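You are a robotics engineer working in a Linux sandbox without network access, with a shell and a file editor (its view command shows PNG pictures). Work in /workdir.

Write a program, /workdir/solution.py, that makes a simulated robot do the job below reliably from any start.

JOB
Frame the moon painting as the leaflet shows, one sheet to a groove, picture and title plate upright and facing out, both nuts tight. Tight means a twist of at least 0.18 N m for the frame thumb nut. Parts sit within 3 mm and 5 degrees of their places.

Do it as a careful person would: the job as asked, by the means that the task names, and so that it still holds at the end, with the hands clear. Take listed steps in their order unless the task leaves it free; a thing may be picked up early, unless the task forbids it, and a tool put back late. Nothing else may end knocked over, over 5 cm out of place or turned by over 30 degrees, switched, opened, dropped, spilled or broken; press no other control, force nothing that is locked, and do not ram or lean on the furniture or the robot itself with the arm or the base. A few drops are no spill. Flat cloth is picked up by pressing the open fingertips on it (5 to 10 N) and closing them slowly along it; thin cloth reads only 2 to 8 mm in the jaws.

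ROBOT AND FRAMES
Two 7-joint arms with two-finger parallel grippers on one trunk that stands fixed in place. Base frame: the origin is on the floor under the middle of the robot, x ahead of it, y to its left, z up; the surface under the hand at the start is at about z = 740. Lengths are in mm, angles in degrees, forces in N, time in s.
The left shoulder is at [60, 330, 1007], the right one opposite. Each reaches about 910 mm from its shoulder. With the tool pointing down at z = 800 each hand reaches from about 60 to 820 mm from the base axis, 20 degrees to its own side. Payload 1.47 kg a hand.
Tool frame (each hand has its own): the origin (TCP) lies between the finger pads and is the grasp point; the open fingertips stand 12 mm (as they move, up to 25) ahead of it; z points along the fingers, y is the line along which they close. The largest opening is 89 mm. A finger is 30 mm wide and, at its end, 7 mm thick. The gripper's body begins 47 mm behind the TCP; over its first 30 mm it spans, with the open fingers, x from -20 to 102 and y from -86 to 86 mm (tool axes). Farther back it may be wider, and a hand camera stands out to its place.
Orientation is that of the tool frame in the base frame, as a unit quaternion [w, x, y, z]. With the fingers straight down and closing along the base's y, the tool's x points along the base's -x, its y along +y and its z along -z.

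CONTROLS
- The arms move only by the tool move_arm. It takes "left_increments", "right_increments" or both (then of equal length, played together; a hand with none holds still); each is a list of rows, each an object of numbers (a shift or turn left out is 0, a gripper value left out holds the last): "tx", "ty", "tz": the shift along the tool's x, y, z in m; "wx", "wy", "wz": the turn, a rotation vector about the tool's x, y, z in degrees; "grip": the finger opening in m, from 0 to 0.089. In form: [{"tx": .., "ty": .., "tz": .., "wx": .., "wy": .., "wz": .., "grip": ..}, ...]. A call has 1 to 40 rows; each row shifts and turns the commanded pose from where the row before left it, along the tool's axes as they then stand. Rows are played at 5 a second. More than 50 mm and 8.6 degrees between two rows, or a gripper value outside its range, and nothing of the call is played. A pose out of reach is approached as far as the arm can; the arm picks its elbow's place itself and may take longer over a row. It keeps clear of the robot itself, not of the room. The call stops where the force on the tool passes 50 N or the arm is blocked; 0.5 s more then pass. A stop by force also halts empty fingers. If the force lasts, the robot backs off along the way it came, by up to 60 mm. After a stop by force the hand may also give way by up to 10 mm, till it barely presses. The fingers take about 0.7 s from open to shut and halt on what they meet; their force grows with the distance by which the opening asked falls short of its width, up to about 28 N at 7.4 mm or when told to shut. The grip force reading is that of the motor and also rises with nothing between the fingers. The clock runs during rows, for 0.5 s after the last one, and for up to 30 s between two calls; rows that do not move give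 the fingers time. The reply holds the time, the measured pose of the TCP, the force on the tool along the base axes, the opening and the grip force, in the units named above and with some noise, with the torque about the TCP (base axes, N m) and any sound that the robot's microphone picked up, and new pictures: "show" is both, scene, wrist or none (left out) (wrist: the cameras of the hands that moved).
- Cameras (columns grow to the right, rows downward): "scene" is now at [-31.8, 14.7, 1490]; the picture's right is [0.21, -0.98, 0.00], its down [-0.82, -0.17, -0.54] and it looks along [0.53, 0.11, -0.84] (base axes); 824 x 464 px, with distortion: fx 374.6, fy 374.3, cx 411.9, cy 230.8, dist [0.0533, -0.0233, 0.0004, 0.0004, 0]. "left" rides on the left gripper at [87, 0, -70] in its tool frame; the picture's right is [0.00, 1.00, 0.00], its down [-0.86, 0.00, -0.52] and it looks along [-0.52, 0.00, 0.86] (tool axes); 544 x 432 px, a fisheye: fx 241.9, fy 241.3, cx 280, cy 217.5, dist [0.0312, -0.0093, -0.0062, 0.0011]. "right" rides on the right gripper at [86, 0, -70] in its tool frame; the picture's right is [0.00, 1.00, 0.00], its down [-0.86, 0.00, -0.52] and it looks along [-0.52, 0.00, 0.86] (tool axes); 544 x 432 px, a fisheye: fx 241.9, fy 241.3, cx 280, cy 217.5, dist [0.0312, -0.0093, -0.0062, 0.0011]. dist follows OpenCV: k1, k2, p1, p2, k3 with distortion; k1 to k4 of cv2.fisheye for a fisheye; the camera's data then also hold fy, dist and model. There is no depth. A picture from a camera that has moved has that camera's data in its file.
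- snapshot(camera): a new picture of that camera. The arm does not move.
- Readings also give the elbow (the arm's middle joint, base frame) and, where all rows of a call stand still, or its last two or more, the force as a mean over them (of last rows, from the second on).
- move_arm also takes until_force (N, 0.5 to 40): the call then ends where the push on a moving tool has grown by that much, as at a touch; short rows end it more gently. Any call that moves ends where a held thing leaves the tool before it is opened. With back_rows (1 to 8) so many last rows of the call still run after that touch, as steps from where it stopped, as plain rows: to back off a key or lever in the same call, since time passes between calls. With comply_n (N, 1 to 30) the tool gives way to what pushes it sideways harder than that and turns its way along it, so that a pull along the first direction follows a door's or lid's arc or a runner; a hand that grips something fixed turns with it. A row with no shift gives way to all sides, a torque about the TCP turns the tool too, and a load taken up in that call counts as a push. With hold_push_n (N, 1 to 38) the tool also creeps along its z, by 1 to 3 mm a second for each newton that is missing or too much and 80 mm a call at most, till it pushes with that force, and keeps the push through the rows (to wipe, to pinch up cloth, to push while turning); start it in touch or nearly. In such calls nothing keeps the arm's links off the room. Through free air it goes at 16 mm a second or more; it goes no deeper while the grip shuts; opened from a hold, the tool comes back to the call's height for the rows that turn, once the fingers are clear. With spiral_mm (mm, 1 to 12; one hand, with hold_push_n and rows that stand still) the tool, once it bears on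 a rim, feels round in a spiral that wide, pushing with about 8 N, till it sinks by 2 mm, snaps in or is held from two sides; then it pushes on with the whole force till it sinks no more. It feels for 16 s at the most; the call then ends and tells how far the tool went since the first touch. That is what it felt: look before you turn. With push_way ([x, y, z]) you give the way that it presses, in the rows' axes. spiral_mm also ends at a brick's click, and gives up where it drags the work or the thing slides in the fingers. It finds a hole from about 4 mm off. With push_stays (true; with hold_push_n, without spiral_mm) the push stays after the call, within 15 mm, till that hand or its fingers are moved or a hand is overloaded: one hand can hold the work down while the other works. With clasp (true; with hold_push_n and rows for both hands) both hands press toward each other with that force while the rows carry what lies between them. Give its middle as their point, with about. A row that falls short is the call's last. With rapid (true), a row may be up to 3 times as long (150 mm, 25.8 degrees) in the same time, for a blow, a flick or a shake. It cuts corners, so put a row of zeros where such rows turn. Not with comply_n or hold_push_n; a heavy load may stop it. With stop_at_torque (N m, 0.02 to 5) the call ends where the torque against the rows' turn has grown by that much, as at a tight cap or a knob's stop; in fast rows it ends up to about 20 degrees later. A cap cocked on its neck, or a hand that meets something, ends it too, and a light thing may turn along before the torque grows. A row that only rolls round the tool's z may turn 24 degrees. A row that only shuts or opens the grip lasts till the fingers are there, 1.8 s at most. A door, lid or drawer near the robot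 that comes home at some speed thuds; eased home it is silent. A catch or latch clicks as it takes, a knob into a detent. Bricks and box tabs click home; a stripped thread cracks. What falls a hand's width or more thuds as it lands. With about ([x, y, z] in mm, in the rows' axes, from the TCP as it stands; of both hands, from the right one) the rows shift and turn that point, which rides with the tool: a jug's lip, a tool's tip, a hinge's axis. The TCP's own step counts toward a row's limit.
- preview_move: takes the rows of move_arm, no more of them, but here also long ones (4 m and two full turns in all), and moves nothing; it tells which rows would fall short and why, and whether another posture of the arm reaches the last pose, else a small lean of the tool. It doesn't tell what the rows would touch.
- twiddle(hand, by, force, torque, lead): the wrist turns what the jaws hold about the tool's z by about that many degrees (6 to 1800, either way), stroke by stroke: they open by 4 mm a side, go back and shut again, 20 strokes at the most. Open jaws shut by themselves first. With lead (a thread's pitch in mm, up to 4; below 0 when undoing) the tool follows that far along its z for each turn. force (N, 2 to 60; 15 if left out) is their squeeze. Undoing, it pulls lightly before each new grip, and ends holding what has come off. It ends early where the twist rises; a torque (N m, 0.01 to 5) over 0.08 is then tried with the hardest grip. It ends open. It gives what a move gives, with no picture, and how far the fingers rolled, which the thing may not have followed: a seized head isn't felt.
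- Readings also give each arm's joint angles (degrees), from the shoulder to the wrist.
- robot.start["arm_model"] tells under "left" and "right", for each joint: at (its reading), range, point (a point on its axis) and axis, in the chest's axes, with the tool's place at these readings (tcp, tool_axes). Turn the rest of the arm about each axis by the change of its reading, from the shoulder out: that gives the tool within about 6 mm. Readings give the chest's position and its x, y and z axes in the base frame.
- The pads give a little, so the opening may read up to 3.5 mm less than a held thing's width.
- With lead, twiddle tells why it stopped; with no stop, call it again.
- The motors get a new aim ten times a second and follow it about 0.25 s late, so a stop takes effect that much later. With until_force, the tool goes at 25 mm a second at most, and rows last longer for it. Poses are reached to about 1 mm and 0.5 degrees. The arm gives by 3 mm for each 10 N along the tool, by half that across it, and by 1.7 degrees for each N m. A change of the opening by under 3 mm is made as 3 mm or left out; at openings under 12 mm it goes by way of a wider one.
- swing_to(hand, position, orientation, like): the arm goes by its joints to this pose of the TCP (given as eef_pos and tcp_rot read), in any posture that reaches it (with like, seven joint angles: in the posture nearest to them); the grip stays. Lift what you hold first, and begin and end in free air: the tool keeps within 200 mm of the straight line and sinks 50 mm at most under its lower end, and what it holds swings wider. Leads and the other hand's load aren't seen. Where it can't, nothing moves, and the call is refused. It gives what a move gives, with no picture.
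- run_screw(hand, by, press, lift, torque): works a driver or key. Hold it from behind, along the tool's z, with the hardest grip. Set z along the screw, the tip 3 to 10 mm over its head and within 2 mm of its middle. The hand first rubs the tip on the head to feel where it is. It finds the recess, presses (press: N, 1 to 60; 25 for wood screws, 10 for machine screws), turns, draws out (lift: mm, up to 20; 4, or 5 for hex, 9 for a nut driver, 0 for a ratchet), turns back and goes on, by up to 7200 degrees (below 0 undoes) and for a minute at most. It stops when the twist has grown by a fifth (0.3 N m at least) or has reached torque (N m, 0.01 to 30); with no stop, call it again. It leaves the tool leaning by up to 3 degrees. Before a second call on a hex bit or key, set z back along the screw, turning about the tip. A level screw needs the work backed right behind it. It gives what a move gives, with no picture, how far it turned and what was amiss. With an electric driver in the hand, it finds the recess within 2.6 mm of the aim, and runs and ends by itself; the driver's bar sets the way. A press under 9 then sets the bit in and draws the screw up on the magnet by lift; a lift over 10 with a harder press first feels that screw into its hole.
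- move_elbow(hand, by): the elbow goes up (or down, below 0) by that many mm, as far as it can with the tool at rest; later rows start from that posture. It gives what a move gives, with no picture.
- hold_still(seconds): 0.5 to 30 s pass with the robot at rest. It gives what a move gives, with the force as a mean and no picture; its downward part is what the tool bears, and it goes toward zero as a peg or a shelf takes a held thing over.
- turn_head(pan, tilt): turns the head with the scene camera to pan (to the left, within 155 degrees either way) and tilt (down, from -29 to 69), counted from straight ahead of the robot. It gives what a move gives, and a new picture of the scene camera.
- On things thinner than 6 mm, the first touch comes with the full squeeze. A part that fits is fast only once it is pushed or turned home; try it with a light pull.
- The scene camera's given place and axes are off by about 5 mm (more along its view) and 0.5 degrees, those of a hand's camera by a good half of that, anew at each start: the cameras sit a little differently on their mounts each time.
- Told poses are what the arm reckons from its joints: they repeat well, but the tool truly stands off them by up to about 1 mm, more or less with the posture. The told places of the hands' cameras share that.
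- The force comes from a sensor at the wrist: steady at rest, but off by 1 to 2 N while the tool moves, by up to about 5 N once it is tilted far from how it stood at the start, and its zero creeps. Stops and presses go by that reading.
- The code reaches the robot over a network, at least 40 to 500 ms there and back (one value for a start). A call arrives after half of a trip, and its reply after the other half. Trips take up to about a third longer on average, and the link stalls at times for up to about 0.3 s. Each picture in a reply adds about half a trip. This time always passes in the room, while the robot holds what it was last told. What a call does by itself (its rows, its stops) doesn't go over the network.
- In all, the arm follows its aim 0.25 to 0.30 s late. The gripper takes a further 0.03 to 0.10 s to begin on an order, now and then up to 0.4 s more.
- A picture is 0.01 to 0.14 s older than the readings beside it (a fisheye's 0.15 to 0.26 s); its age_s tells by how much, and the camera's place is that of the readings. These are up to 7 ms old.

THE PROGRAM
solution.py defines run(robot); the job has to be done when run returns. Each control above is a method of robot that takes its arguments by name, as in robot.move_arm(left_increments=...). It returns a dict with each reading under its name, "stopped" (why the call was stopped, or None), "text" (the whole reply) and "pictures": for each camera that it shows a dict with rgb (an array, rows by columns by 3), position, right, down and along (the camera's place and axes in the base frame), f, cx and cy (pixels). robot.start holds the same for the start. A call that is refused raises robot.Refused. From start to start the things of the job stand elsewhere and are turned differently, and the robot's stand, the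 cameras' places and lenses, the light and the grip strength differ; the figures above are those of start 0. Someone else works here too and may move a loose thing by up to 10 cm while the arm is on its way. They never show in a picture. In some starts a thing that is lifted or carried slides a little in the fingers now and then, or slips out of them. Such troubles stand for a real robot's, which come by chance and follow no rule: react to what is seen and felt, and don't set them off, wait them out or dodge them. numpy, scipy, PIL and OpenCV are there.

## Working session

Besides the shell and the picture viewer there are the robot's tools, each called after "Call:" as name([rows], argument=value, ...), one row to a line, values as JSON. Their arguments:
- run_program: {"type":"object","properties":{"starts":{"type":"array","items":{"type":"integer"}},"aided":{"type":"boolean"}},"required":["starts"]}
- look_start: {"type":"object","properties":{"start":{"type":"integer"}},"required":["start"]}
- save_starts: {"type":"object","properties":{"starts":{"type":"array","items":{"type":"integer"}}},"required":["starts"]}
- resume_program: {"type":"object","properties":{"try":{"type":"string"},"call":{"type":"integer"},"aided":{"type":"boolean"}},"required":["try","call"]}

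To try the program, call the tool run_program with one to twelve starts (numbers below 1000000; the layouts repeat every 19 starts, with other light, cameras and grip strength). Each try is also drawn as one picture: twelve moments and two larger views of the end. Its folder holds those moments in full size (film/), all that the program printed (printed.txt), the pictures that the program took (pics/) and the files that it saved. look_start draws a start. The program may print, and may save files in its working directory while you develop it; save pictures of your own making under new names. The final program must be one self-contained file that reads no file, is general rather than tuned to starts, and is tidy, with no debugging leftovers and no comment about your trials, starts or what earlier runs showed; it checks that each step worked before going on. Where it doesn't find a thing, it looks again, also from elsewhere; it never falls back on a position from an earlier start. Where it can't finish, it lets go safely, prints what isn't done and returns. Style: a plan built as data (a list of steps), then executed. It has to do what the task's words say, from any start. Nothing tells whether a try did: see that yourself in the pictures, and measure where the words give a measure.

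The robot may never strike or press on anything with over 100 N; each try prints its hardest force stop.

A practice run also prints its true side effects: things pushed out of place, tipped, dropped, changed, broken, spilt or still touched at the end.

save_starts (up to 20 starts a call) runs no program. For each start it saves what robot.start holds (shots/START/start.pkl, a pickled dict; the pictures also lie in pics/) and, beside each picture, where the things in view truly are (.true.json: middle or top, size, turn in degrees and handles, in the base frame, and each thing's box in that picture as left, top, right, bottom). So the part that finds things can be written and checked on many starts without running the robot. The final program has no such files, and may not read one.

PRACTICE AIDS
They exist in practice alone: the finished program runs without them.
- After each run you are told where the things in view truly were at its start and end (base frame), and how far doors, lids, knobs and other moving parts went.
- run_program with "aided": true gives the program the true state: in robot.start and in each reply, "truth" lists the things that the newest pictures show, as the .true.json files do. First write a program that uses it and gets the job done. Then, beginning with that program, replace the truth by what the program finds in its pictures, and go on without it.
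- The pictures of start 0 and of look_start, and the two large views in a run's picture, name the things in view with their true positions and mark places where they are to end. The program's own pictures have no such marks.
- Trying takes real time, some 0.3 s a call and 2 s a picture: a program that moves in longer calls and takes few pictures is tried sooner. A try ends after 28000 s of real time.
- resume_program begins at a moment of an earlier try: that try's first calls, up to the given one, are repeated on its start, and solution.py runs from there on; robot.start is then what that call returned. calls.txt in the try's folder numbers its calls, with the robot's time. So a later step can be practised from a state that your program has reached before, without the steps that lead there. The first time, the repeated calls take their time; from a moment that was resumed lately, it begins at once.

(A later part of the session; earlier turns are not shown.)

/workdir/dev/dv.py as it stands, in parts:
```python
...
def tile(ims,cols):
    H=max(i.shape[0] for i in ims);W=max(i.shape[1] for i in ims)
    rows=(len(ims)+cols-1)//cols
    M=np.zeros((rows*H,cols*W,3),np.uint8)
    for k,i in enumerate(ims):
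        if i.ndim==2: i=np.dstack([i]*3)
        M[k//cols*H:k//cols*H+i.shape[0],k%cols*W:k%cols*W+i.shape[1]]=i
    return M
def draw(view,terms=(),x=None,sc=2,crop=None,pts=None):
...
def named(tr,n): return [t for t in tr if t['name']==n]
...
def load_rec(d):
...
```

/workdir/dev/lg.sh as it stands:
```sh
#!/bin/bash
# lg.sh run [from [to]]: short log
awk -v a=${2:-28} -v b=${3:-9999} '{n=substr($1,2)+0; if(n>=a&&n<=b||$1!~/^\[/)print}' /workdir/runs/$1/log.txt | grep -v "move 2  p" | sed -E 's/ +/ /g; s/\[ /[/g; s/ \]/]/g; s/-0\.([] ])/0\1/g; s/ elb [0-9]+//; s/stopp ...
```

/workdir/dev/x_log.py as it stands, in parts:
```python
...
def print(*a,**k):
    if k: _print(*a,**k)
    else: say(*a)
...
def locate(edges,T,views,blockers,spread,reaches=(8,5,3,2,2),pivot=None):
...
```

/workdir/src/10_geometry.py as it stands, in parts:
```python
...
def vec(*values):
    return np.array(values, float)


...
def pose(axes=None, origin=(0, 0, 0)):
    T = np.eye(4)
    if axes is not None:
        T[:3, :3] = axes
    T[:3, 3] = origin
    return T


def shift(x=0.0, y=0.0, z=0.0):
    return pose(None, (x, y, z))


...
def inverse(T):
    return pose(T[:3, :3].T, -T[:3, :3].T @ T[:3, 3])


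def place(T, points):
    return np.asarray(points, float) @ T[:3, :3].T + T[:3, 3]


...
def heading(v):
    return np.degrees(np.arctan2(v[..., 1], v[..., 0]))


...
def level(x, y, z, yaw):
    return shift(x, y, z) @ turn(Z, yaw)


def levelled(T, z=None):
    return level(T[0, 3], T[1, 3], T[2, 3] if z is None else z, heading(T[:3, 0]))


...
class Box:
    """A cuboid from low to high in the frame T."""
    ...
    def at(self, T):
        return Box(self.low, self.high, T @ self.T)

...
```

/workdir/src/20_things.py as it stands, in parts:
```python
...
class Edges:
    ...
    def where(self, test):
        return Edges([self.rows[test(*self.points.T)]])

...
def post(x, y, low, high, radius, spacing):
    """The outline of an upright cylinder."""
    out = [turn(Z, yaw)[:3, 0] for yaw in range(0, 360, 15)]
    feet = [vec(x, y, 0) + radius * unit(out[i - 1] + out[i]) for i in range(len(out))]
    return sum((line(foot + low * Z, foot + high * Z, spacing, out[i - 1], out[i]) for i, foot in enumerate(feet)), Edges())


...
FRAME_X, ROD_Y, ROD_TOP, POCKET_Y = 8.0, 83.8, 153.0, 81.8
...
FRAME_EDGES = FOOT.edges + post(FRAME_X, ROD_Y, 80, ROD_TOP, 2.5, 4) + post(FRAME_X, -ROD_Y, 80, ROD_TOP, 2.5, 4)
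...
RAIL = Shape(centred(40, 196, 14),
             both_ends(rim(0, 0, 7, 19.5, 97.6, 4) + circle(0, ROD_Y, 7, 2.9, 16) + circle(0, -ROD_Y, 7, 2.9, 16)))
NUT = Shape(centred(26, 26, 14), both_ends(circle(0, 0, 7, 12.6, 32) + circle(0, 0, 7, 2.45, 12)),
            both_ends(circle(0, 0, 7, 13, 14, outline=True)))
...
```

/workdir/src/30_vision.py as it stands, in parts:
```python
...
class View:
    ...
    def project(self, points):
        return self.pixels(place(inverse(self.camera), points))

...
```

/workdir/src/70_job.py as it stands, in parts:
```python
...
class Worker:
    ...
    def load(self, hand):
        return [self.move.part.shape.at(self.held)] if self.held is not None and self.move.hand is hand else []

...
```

```bash
cd /workdir && cat > dev/drift.py <<'EOF'
import sys,pickle,glob,numpy as np
for d in sorted(glob.glob('/workdir/runs/'+sys.argv[1]+'*')):
    R=pickle.load(open(d+'/rec.pkl','rb'));last=None;out=[]
    for n,p in enumerate(R['pics']):
        for t in p['truth']:
            if t['name']=='frame foot':
                c=np.r_[t['centre'][:2],t['yaw']]
                if last is None: last=c
                if np.abs(c-last).max()>1.5: out.append('v%d t%.0f %s %s'%(n,p['t'],p['why'],(c-last).astype(int).tolist()));last=c
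    print(d.split('/')[-1],'; '.join(out))
EOF
python3 dev/drift.py 029; W=190 dev/lg.sh 029_start10 183 200;  W=190 dev/lg.sh 029_start10 236 290 | grep -v "move 8"
```

```text
029_start10 v75 t847 look_round [10, -6, -5]
029_start11 
029_start3 
029_start9 v164 t1491 attempt [3, 0, 0]; v167 t1720 attempt [1, -2, -1]; v169 t1877 attempt [1, -2, 0]; v170 t1962 attempt [2, -1, -1]
[183] foot/look_again FOOT v [41, 42, 43] sup 0.91 n 1534 d [0.3 0.2 -0.1] 0.1 err [0 0.2 -0.6] tilt 0.0/0
[183] FOUND [('rail', [-92.0, 36.0, 7.0], 0, True), ('nut', [25.0, 140.0, 7.0], 0, True), ('nut', [26.0, -155.0, 7.0], 0, True)] missing []
[183] TAKE rail right pitch -10 w 40 cost 0.0 at [-92.1 36.4 7.1] tilt 0 to [37.8 -0.3 134.9] cpu 21
[186] sight RAIL v [53] sup 0.71 n 146 d [0.1 0.1 0.6] 0.1 err [-0.3 -0.3 0.1] tilt 0.0/0
[188] t446 r move 7 until_=5 p [390.8 165.3 778.6] F [1.2 -0.2 -0.3] T [0.04, 0.18, 0.05] op 64.0 
[189] sight RAIL v [54] sup 0.79 n 105 d [0.4 -0.2 0.7] 0.3 err [0.1 -0.6 0.8] tilt 0.0/0
[194] foot/line_up FOOT v [55] sup 1.00 n 42 d [0.1 -0.5 0] 0.1 err [0.1 -0.4 -0.5] tilt 0.0/0
[194] held v 55 sup 0.73 n 105 x1 d [0.3 -0.5 1.4] [0. 0.1 -0.1] err [-0.2 -0.4 0.4] tilt 0.3/0
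[195] t457 r move 12 until_=3.5 p [521.3 126.4 922.5] F [1.1 -0.2 -1.3] T [0.04, 0.2, 0.06] op 40.0 row 9: TOUCH 
[196] t464 r move 3 hold_p=6 spiral=2.5 p [521. 125.1 910.] F [2.7 2.5 -1.] T [-0.06, 0.2, 0.01] op 40.0 row 3: it sank and bears again, or is held from two sides 
[197] t465 r move 2 until_=10 p [521.8 125.4 909.4] F [0.4 -0.4 5.9] T [0.07, 0.19, -0.1] op 40.0 
[197] LOWER rail True aim [0. 0] at [0.3 -0.2 2.5] turn [0.4 -0.1 0]
[200] foot/check FOOT v [56] sup 0.86 n 111 d [1.1 -0.4 0] 0.4 err [0.2 -0.7 -0.5] tilt 0.0/0
[200] check RAIL v [56] sup 0.93 n 121 d [0.2 -0.4 1.2] 0.2 err [0.4 -0.3 0.6] tilt 0.1/0
[200] TAKE nut left pitch 15 w 26 cost 0.7 at [24.9 139.9 7.] tilt 0 to [-130. 170. 7.] cpu 28
[236] sight NUT v [65] sup 0.68 n 44 d [-0.5 -0.3 -0.1] 0.0 err [-1.3 -0.3 -0.4] tilt 0.0/0
[241] foot/line_up FOOT v [66] sup 0.96 n 58 d [0.6 -0.1 0.1] 0.1 err [0.7 -0.8 -0.5] tilt 0.0/0
[241] held v 66 sup 0.93 n 44 x1 d [0.2 -0.2 0.8] [0 0.5 0.] err [-1. 1.2 -1.1] tilt 0.4/0
[242] t590 l move 6 until_=3.5 p [524.7 211.6 932.7] F [0.1 0.3 -0.2] T [-0.08, 0.0, 0.01] op 25.6 row 6: TOUCH 
[243] t595 l move 3 hold_p=6 spiral=2.5 p [522.6 213.4 927.2] F [0.7 0.1 0.5] T [0.01, 0.0, 0.03] op 25.6 row 3: it sank and bears again, or is held from two sides 
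[244] t596 l move 1 until_=10 p [523.7 213.7 927.3] F [-2.5 1.3 3.9] T [0.12, -0.06, 0.03] op 25.6 
[244] LOWER nut True aim [0. 0] at [-1. 1.5 5.2] turn [0 -0.1 0.2]
[247] foot/check FOOT v [67] sup 0.89 n 63 d [-0.5 0.3 -0.2] 0.1 err [0.2 -0.5 -0.7] tilt 0.0/0
[247] check NUT v [67] sup 0.93 n 44 d [-1.3 0.4 0.2] 0.1 err [-0.3 0.6 -0.5] tilt 0.1/0
[251] attempt NUT v [68] sup 0.73 n 44 d [-1.6 -0.3 0.2] 0.0 err [-0.6 -0.2 -0.5] tilt 0.0/0
[253] t670 l twid 0 by=1300 force=15 torque=0.25 lead=1.0 p [523.6 212.8 923.1] F [-0.2 0.2 0.2] T [-0.04, -0.03, 0.0] op 38.4 
[253] twiddle t: 670.1 2.3
[259] attempt NUT v [69] sup 0.80 n 44 d [-1.7 -0.1 0.3] 0.0 err [-1.8 0. -2.1] tilt 0.0/0
[261] t744 l twid 0 by=1300 force=15 torque=0.25 lead=1.0 p [523.3 213. 919.7] F [-0.1 0.3 -0.3] T [-0.06, -0.02, 0.01] op 38.9 
[261] twiddle t: 744.5 0
[267] attempt NUT v [70] sup 0.89 n 44 d [-1.8 -0.6 0.1] 0.0 err [-0.9 -0.4 -1.6] tilt 0.0/0
[269] t773 l twid 0 by=1300 force=15 torque=0.25 lead=1.0 p [522.9 212.5 920.5] F [-0.8 0.4 0.] T [-0.08, -0.12, -0.01] op 38.4 the twist at the wrist rose to the torque asked for 
[269] twiddle t: 772.7 0
[272] attempt NUT v [71] sup 0.64 n 44 d [-0.6 -0.1 0.2] 0.0 err [0.3 0.1 -0.5] tilt 0.0/0
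[272] TAKE nut right pitch 15 w 26 cost 0.7 at [25.8 -155.2 7.] tilt 0 to [38.5 -84.7 148.8] cpu 33
[276] sight NUT v [72] sup 1.00 n 44 d [-0.9 0.2 -0.1] 0.0 err [-0.2 0.5 -0.6] tilt 0.0/0
[278] t794 r move 7 until_=5 p [507.3 -30. 781.1] F [1.4 0.3 -0.1] T [-0.03, 0.21, 0.08] op 46.0 
[279] sight NUT v [73] sup 1.00 n 44 d [-0.4 1.3 0.] 0.0 err [-0.6 1.8 -0.6] tilt 0.0/0
[285] foot/line_up FOOT v [74] sup 0.96 n 112 d [-0.6 0.2 0.1] 0.1 err [-0.4 -0.3 -0.5] tilt 0.0/0
[285] held v 74 sup 0.88 n 44 x1 d [-1.2 -0.3 -0.3] [0 0.3 0.] err [1.5 -1. -0.7] tilt 0.4/0
[286] t812 r move 7 until_=3.5 p [513.1 49.5 933.4] F [-1.4 -2. -0.3] T [0.09, 0.14, 0.02] op 25.6 row 7: TOUCH 
[287] t829 r move 3 hold_p=6 spiral=2.5 p [516.5 44.4 929.] F [4.5 0.9 6.] T [0.06, -0.03, -0.01] op 25.6 
[288] t830 r move 1 until_=10 p [516.2 44.8 928.7] F [4.1 -2.9 9.3] T [0.03, -0.04, -0.17] op 25.6 
[288] LOWER nut True aim [0. 0.] at [3.6 -5.5 5.8] turn [-0.2 -0.4 -1.]
[290] SAY right nut: the right hand did not get to its pose; looking again.
```

```bash
cd /workdir && cat > /tmp/a.py <<'EOF'
import sys;sys.path.insert(0,'dev')
from dv import *
R=load_rec('029_start3');V=R['V']
ims=[draw(V[n],sc=1.4,crop=(110,40,450,370)) for n in (40,56,58,61,75,76)]
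cv2.imwrite('/tmp/a.png',tile(ims,3))
EOF
python3 /tmp/a.py
```

```text
(no output)
```

View /tmp/a.png

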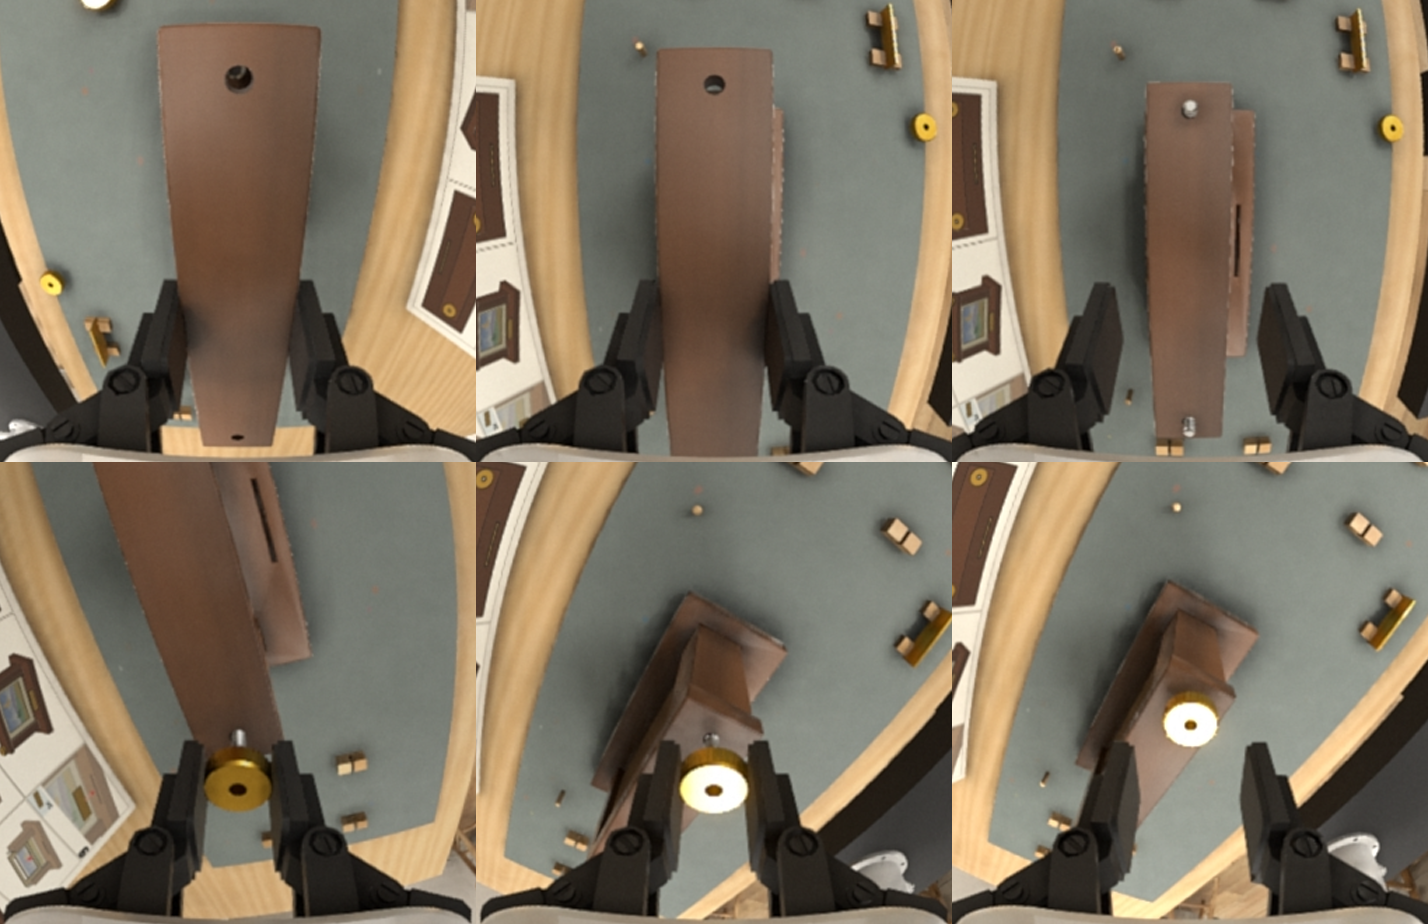

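```bash
cd /workdir && sed -n '284,292p' runs/029_start10/all.txt | cut -c1-150; sed -n '312,320p' runs/029_start11/all.txt | cut -c1-150; W=200 dev/lg.sh 029_start11 311 319;  W=170 dev/lg.sh 029_start9 534 604 | grep -v "move 8" | head -30; grep -n "" runs/029_start10/calls.txt | awk -F'[: ]' '$3>452 && $3<466'
```

```text
284 r follow settle 3 [514.5, 49.8, 945.0] [-4.07, -14.54, -31.17] [16.0, 26.0, 36.0, 93.0, -32.0, 67.0, -87.0]
285 r stay look 1 [514.5, 49.8, 945.2] [-4.07, -14.54, -31.17] [16.0, 26.0, 36.0, 93.0, -32.0, 67.0, -87.0]
286 r follow lower 7 [513.1, 49.5, 933.4] [-3.96, -14.78, -31.42] [16.0, 26.0, 35.0, 94.0, -33.0, 65.0, -86.0]
287 r lower lower 3 [516.5, 44.4, 929.0] [-3.97, -15.29, -34.42] [16.0, 26.0, 34.0, 95.0, -33.0, 64.0, -83.0]
288 r follow lower 1 [516.2, 44.8, 928.7] [-4.43, -15.38, -32.16] [16.0, 26.0, 34.0, 95.0, -34.0, 64.0, -85.0]
289 r stay grip 2 [516.2, 44.8, 928.7] [-4.43, -15.38, -32.16] [16.0, 26.0, 34.0, 95.0, -34.0, 64.0, -85.0]
290 r follow move 4 [512.6, 45.6, 966.9] [-4.89, -14.54, -31.53] [16.0, 24.0, 36.0, 91.0, -31.0, 70.0, -88.0]
291 r stay grip 2 [512.7, 45.5, 967.1] [-4.89, -14.54, -31.53] [16.0, 24.0, 36.0, 91.0, -31.0, 70.0, -88.0]
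292 r follow move 1 [513.6, 45.9, 967.0] [-4.89, -14.54, -31.53] [16.0, 25.0, 35.0, 91.0, -31.0, 70.0, -88.0]
312 l follow settle 3 [534.5, 182.2, 942.6] [-0.13, 0.13, -103.97] [16.0, 7.0, 1.0, 113.0, -0.0, 60.0, 93.0]
313 l stay look 1 [534.7, 182.2, 942.8] [-0.13, 0.13, -103.97] [16.0, 7.0, 1.0, 113.0, -0.0, 60.0, 93.0]
314 l follow lower 6 [535.6, 182.4, 931.8] [-0.13, -0.53, -104.54] [16.0, 7.0, 1.0, 114.0, 0.0, 58.0, 92.0]
315 l lower lower 3 [534.9, 182.4, 927.0] [-0.4, -0.27, -105.53] [16.0, 8.0, 1.0, 115.0, 0.0, 58.0, 91.0]
316 l follow lower 1 [535.2, 182.5, 927.0] [-0.66, -0.26, -103.81] [16.0, 8.0, 1.0, 114.0, 1.0, 58.0, 93.0]
317 l stay grip 2 [535.1, 182.5, 927.0] [-0.66, -0.26, -103.81] [16.0, 8.0, 1.0, 115.0, 1.0, 58.0, 93.0]
318 l follow move 4 [533.4, 186.5, 966.9] [-0.4, 0.13, -103.23] [16.0, 5.0, 1.0, 111.0, 0.0, 64.0, 94.0]
319 l stay grip 2 [534.2, 186.5, 966.9] [-0.66, 0.26, -103.32] [16.0, 5.0, 1.0, 110.0, 0.0, 65.0, 93.0]
320 l follow move 1 [534.2, 186.5, 967.0] [-0.66, 0.26, -103.32] [16.0, 5.0, 1.0, 110.0, 0.0, 65.0, 93.0]
[313] foot/line_up FOOT v [87] sup 0.99 n 52 d [1.7 0.7 0] 0.6 err [0.4 0.9 -0.1] tilt 0.0/0
[313] held v 87 sup 0.93 n 44 x1 d [-0.2 0.1 0.6] [0 0.3 0] err [-0.2 -1.7 -0.9] tilt 0.5/0
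[314] t891 l move 6 until_=3.5 p [535.6 182.4 931.8] F [-0.4 0.7 0.9] T [-0.12, -0.06, -0.02] op 26.1 row 6: TOUCH 
[315] t908 l move 3 hold_p=6 spiral=2.5 p [534.9 182.4 927.] F [-0.8 -3.9 6.9] T [-0.27, -0.05, 0.0] op 26.1 
[316] t909 l move 1 until_=10 p [535.2 182.5 927.] F [-3. -3.6 10.6] T [-0.22, -0.02, -0.01] op 26.1 
[316] LOWER nut True aim [0 0.] at [-0.1 -0.7 5.4] turn [-0.1 0.2 0.7]
[318] SAY right nut: the left hand did not get to its pose; looking again.
[535] foot/line_up FOOT v [161] sup 0.95 n 126 d [0.1 0.3 0.6] 0.0 err [-0.5 -1.3 0.1] tilt 0.0/0
[535] held v 161 sup 0.82 n 44 x1 d [-0.1 0 -0.1] [0. 0.3 0.] err [3.2 2.8 -3.9] tilt 0.5/1
[536] t1405 l move 7 until_=3.5 p [522.9 48.5 932.2] F [-0.5 -0.1 0.6] T [-0.01, -0.09, 0.01] op 25.6 row 7: TOUCH 
[536] LOWER nut True aim [0. 0.] at [0.1 0.3 7.6] turn [-0.1 0. 0.3]
[539] foot/check FOOT v [162] sup 1.00 n 122 d [0. 0.1 0.4] 0.0 err [-0.4 -1.2 -0.1] tilt 0.0/0
[539] check NUT v [162] sup 0.19 n 44 d [-0.2 0 -0.2] 0.0 
[543] attempt NUT v [163] sup 0.03 n 44 d [-0.3 0 0.1] 0.0 
[545] t1483 l twid 0 by=1300 force=15 torque=0.25 lead=1.0 p [526.9 51.3 926.6] F [-0.5 0. 0.1] T [-0.01, -0.08, 0.01] op 12.8 
[545] twiddle t: 1483.2 5.2
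[551] attempt NUT v [164] sup 0.07 n 44 d [0. -0.2 0] 0.0 
[553] t1553 l twid 0 by=1300 force=15 torque=0.25 lead=1.0 p [526.9 50.3 925.7] F [-0.7 0. 0.] T [0.0, -0.11, 0.02] op 12.8 
[553] twiddle t: 1552.8 4.3
[559] attempt NUT v [165] sup 0.05 n 44 d [0.3 -0.4 -0.1] 0.0 
[561] t1636 l twid 0 by=1300 force=15 torque=0.25 lead=1.0 p [526.8 50.4 925.5] F [-0.3 -0.1 0.1] T [0.01, -0.06, 0.02] op 12.8 
[561] twiddle t: 1635.5 4.1
[567] attempt NUT v [166] sup 0.03 n 44 d [0 -0.1 0] 0.0 
[569] t1709 l twid 0 by=1300 force=15 torque=0.25 lead=1.0 p [526.6 49.2 925.6] F [-0.5 -0.1 -0.1] T [0.02, -0.08, 0.01] op 12.8 
[569] twiddle t: 1708.6 4.2
[575] attempt NUT v [167] sup 0.05 n 44 d [-0.2 0 0.] 0.0 
[577] t1796 l twid 0 by=1300 force=15 torque=0.25 lead=1.0 p [527.8 49. 925.5] F [-0.5 -0.1 -0.1] T [0.02, -0.09, 0.01] op 12.8 
[577] twiddle t: 1796.2 4.1
[583] attempt NUT v [168] sup 0.07 n 44 d [-1. 0.4 0.2] 0.0 
[585] t1866 l twid 0 by=1300 force=15 torque=0.25 lead=1.0 p [526.6 47.9 925.2] F [-0.7 -0.3 -0.1] T [0.04, -0.11, 0.01] op 12.8 
[585] twiddle t: 1865.8 3.8
[591] attempt NUT v [169] sup 0.03 n 44 d [-0.3 0.4 0.1] 0.0 
[593] t1954 l twid 0 by=1300 force=15 torque=0.25 lead=1.0 p [527.8 47. 924.2] F [-0.8 -0.5 0.1] T [0.07, -0.12, 0.01] op 12.8 
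[593] twiddle t: 1954.1 2.8
[599] attempt NUT v [170] sup 0.02 n 44 d [0 -0.1 0] 0.0 
[601] t2025 l twid 0 by=1300 force=15 torque=0.25 lead=1.0 p [528.4 46.1 923.7] F [-0.8 -0.5 -0.2] T [0.07, -0.13, 0.0] op 12.8 
[601] twiddle t: 2025.2 2.3
273:273 452.9 s move_arm
274:274 454.1 s move_arm
275:275 454.9 s move_arm
276:276 457.2 s move_arm
277:277 464.3 s move_arm
278:278 465.3 s move_arm
```

```bash
cd /workdir && cat > /tmp/a.py <<'EOF'
import sys;sys.path.insert(0,'dev')
from dv import *
RS=shift(FRAME_X,0,135)
TOP=RAIL.edges.where(lambda x,y,z:z>0).at(RS)+post(FRAME_X,ROD_Y,142,153,2.5,2)+post(FRAME_X,-ROD_Y,142,153,2.5,2)
def B(bl): return [Box(*b) for b in bl]
for s in (3,9,10,11):
    R=load_rec('029_start%d'%s);V=R['V'];seen=set()
    for i,r in enumerate(R['rec']):
        if r['who']=='sight_held' and r['name']=='NUT' and r['T'][2,3]>880:
            n=r['views'][0]
            if n in seen: continue
            seen.add(n);v=V[n];f=[q for q in R['rec'][:i] if q['name']=='FOOT'][-1]
            tn=min(named(v.truth,'frame thumb nut'),key=lambda t:np.linalg.norm(t['centre']-r['T'][:3,3]))['centre']
            tr=named(v.truth,'frame top rail')[0];tf=named(v.truth,'frame foot')[0]
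            sg=np.sign((inverse(f['R'])@r['T'])[1,3]);stud=vec(FRAME_X,sg*ROD_Y,153)
            F0=levelled(f['T'],R['board'][2,3])
            F1,a=locate(FRAME_EDGES+TOP,F0,[v],B(f['blockers']),(3,3,0.01,0.01,0.01,2),(5,3,2,2))
            F2,b=locate(TOP,F1,[v],B(f['blockers']),(2,2,0.01,0.01,0.01,0.5),(5,3,2,2),pivot=pose(None,place(F1,stud)))
            N,c=locate(NUT.edges,r['T'],[v],B(r['blockers']),(2,1,0.01,0.2,0.01,0.2),(10,7,4,3,2,2),r['pivot'])
            N2,d=locate(NUT.edges,r['T'],[v],B(r['blockers']),(2,1,5,0.2,3,0.2),(10,7,4,3,2,2),r['pivot'])
            ts=place(level(*tr['centre'],heading(F1[:3,0])),(0,sg*ROD_Y,18))
            print(s,n,'stud old',(place(f['R'],stud)-ts)[:2],'both',(place(F1,stud)-ts)[:2],'%.2f'%a.support,'top',(place(F2,stud)-ts)[:2],'%.2f %d'%(b.support,b.count),'| nut prior',r['T'][:3,3]-tn,'fixz',N[:3,3]-tn,'%.2f'%c.support,'free',N2[:3,3]-tn,'%.2f'%d.support)
EOF
python3 /tmp/a.py | sed -E 's/ +/ /g; s/\[ /[/g' | cut -c1-230
```

```text
3 61 stud old [-0.43 -1.15] both [-0.56 -1.12] 0.68 top [0.15 -0.62] 0.60 82 | nut prior [0.41 0.23 -1.19] fixz [0.49 0.77 -1.19] 0.59 free [0.64 0.95 -1.36] 0.77
3 62 stud old [-0.44 -1. ] both [-0.48 -0.84] 0.73 top [0.19 -0.73] 0.57 85 | nut prior [1.78 3.91 -4.3 ] fixz [1.8 4.03 -4.3 ] 0.82 free [1.75 3.85 -4.11] 0.82
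3 75 stud old [-0.15 -2.28] both [-0.64 -1.72] 0.67 top [-1.23 0.1 ] 0.94 33 | nut prior [-0.27 -0.18 -0.38] fixz [-0.61 0.65 -0.39] 0.93 free [-0.6 0.69 -0.51] 0.93
9 152 stud old [0.54 -1.37] both [0.45 -0.8 ] 0.73 top [0.37 -0.57] 0.59 85 | nut prior [-0.34 0.87 -0.51] fixz [-0.22 0.1 -0.51] 0.95 free [-0.27 1.18 -1.58] 1.00
9 160 stud old [-0.58 -2.91] both [-0.47 -2.84] 0.89 top [-0.78 -3.43] 0.45 39 | nut prior [0.61 0.73 -0.88] fixz [0.66 1.08 -0.88] 0.55 free [1.18 1.07 -1.45] 0.80
9 161 stud old [-0.51 -2.61] both [-0.4 -2.45] 0.77 top [-0.13 -2.2 ] 0.35 65 | nut prior [3.09 2.77 -4.03] fixz [3.24 2.85 -4.03] 0.86 free [2.98 2.64 -3.68] 0.84
10 66 stud old [0.68 0. ] both [-0.67 0.23] 0.73 top [-0.87 0.37] 0.85 88 | nut prior [-1.32 1.27 -0.32] fixz [-0.85 0.76 -0.32] 0.77 free [-1.23 1.69 -1.64] 0.91
10 74 stud old [0.52 0.47] both [0.6 0.45] 0.84 top [0.72 -0.01] 0.74 112 | nut prior [0.75 -0.24 -1.25] fixz [1.82 -1.22 -0.88] 0.88 free [0.86 -0.57 -0.19] 0.90
11 79 stud old [-0.48 1.84] both [-1.21 1.61] 0.67 top [-1.26 1.45] 0.76 124 | nut prior [0.8 0.61 -0.09] fixz [-0.14 1.12 -0.09] 0.89 free [-0.04 1.02 -0.05] 0.86
11 87 stud old [-0.27 0.95] both [-0.42 0.57] 0.69 top [-0.45 0.51] 0.81 81 | nut prior [-0.28 -1.5 -0.32] fixz [-0.26 -1.18 -0.32] 0.80 free [-0.31 -2.06 -1.26] 0.98
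```

```bash
cd /workdir && cat > /tmp/b.py <<'EOF'
exec(open('/tmp/a.py').read().split('for s in')[0])
ims=[];big=[]
for s,n in ((3,61),(9,160),(11,79),(10,66)):
    R=load_rec('029_start%d'%s);V=R['V'];v=V[n]
    i,r=[(i,r) for i,r in enumerate(R['rec']) if r['who']=='sight_held' and r['views'][0]==n][0]
    f=[q for q in R['rec'][:i] if q['name']=='FOOT'][-1]
    N,c=locate(NUT.edges,r['T'],[v],B(r['blockers']),(2,1,0.01,0.2,0.01,0.2),(10,7,4,3,2,2),r['pivot'])
    p=v.project(N[:3,3]);ims.append(draw(v,c.terms,c.x,sc=3.5,crop=(p[0]-45,p[1]-55,p[0]+45,p[1]+35)))
    F1,a=locate(FRAME_EDGES+TOP,levelled(f['T'],R['board'][2,3]),[v],B(f['blockers']),(3,3,0.01,0.01,0.01,2),(5,3,2,2))
    if len(big)<2: big.append(draw(v,a.terms,a.x,sc=2,crop=(120,20,435,320)))
cv2.imwrite('/tmp/a.png',tile([tile(ims,4),tile(big,2)],1)[np.r_[0:315,600:1200]])
EOF
python3 /tmp/b.py
```

```text
(no output)
```

View /tmp/a.png

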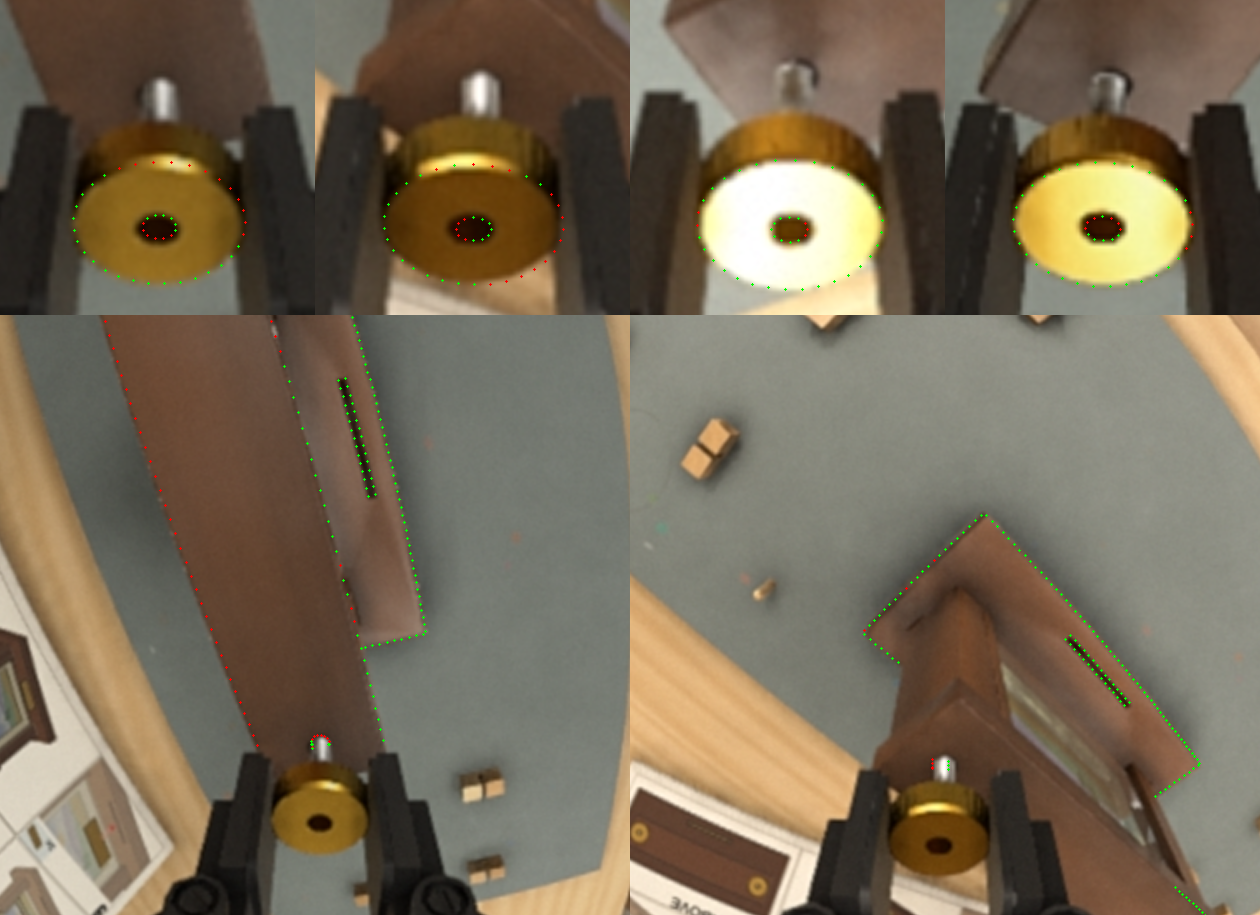

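```bash
cd /workdir && W=170 dev/lg.sh 029_start10 149 158; sed -n '152,157p' runs/029_start10/all.txt | cut -c1-100; grep -h "left the tool" runs/0[12]*/log.txt | cut -c1-200 | head
```

```text
[149] sight RAIL v [39] sup 0.84 n 146 d [-0.1 0 0.4] 0.0 err [-0.7 0.3 -0.1] tilt 0.0/0
[151] t356 l move 7 until_=5 p [391.4 167.8 779.3] F [-0.1 -0.7 -0.2] T [0.1, -0.03, 0.0] op 64.0 
[152] sight RAIL v [40] sup 0.88 n 133 d [0.2 -0.1 0.6] 0.1 err [-0.5 0.2 0.5] tilt 0.0/0
[155] t361 l move 32 p [390.7 168.1 890.6] F [-0.2 -0.3 -0.1] T [0.03, -0.05, 0.0] op 0.0 row 5: the held thing left the tool 
[155] SAY top rail: it slipped out of the left hand; looking again.
152 l stay look 1 [391.5, 167.8, 779.6] [0.14, 0.14, -112.68] [2.0, 4.0, 23.0, 150.0, -3.0, 27.0, 96
153 l stay grip 2 [391.4, 167.7, 779.6] [-0.0, -0.0, -112.68] [2.0, 4.0, 23.0, 150.0, -3.0, 27.0, 96
154 l follow move 4 [390.7, 168.4, 809.1] [-0.14, 0.14, -112.68] [2.0, -2.0, 24.0, 149.0, 2.0, 33.0,
155 l follow travel 32 [390.7, 168.1, 890.6] [0.27, -0.14, -112.68] [4.0, -15.0, 22.0, 145.0, 7.0, 4
156 l stay grip 2 [391.2, 168.1, 891.0] [0.27, -0.14, -112.68] [4.0, -15.0, 22.0, 145.0, 7.0, 49.0, 
157 l follow move 5 [390.7, 169.0, 951.7] [0.27, -0.14, -112.68] [4.0, -20.0, 20.0, 139.0, 8.0, 60.0
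[155]   t361 l move 32  p [390.7 168.1 890.6] F [-0.2 -0.3 -0.1] T [0.03, -0.05, 0.0] op 0.0 elb 1303 stopped in row 5: the held thing left the tool 
```

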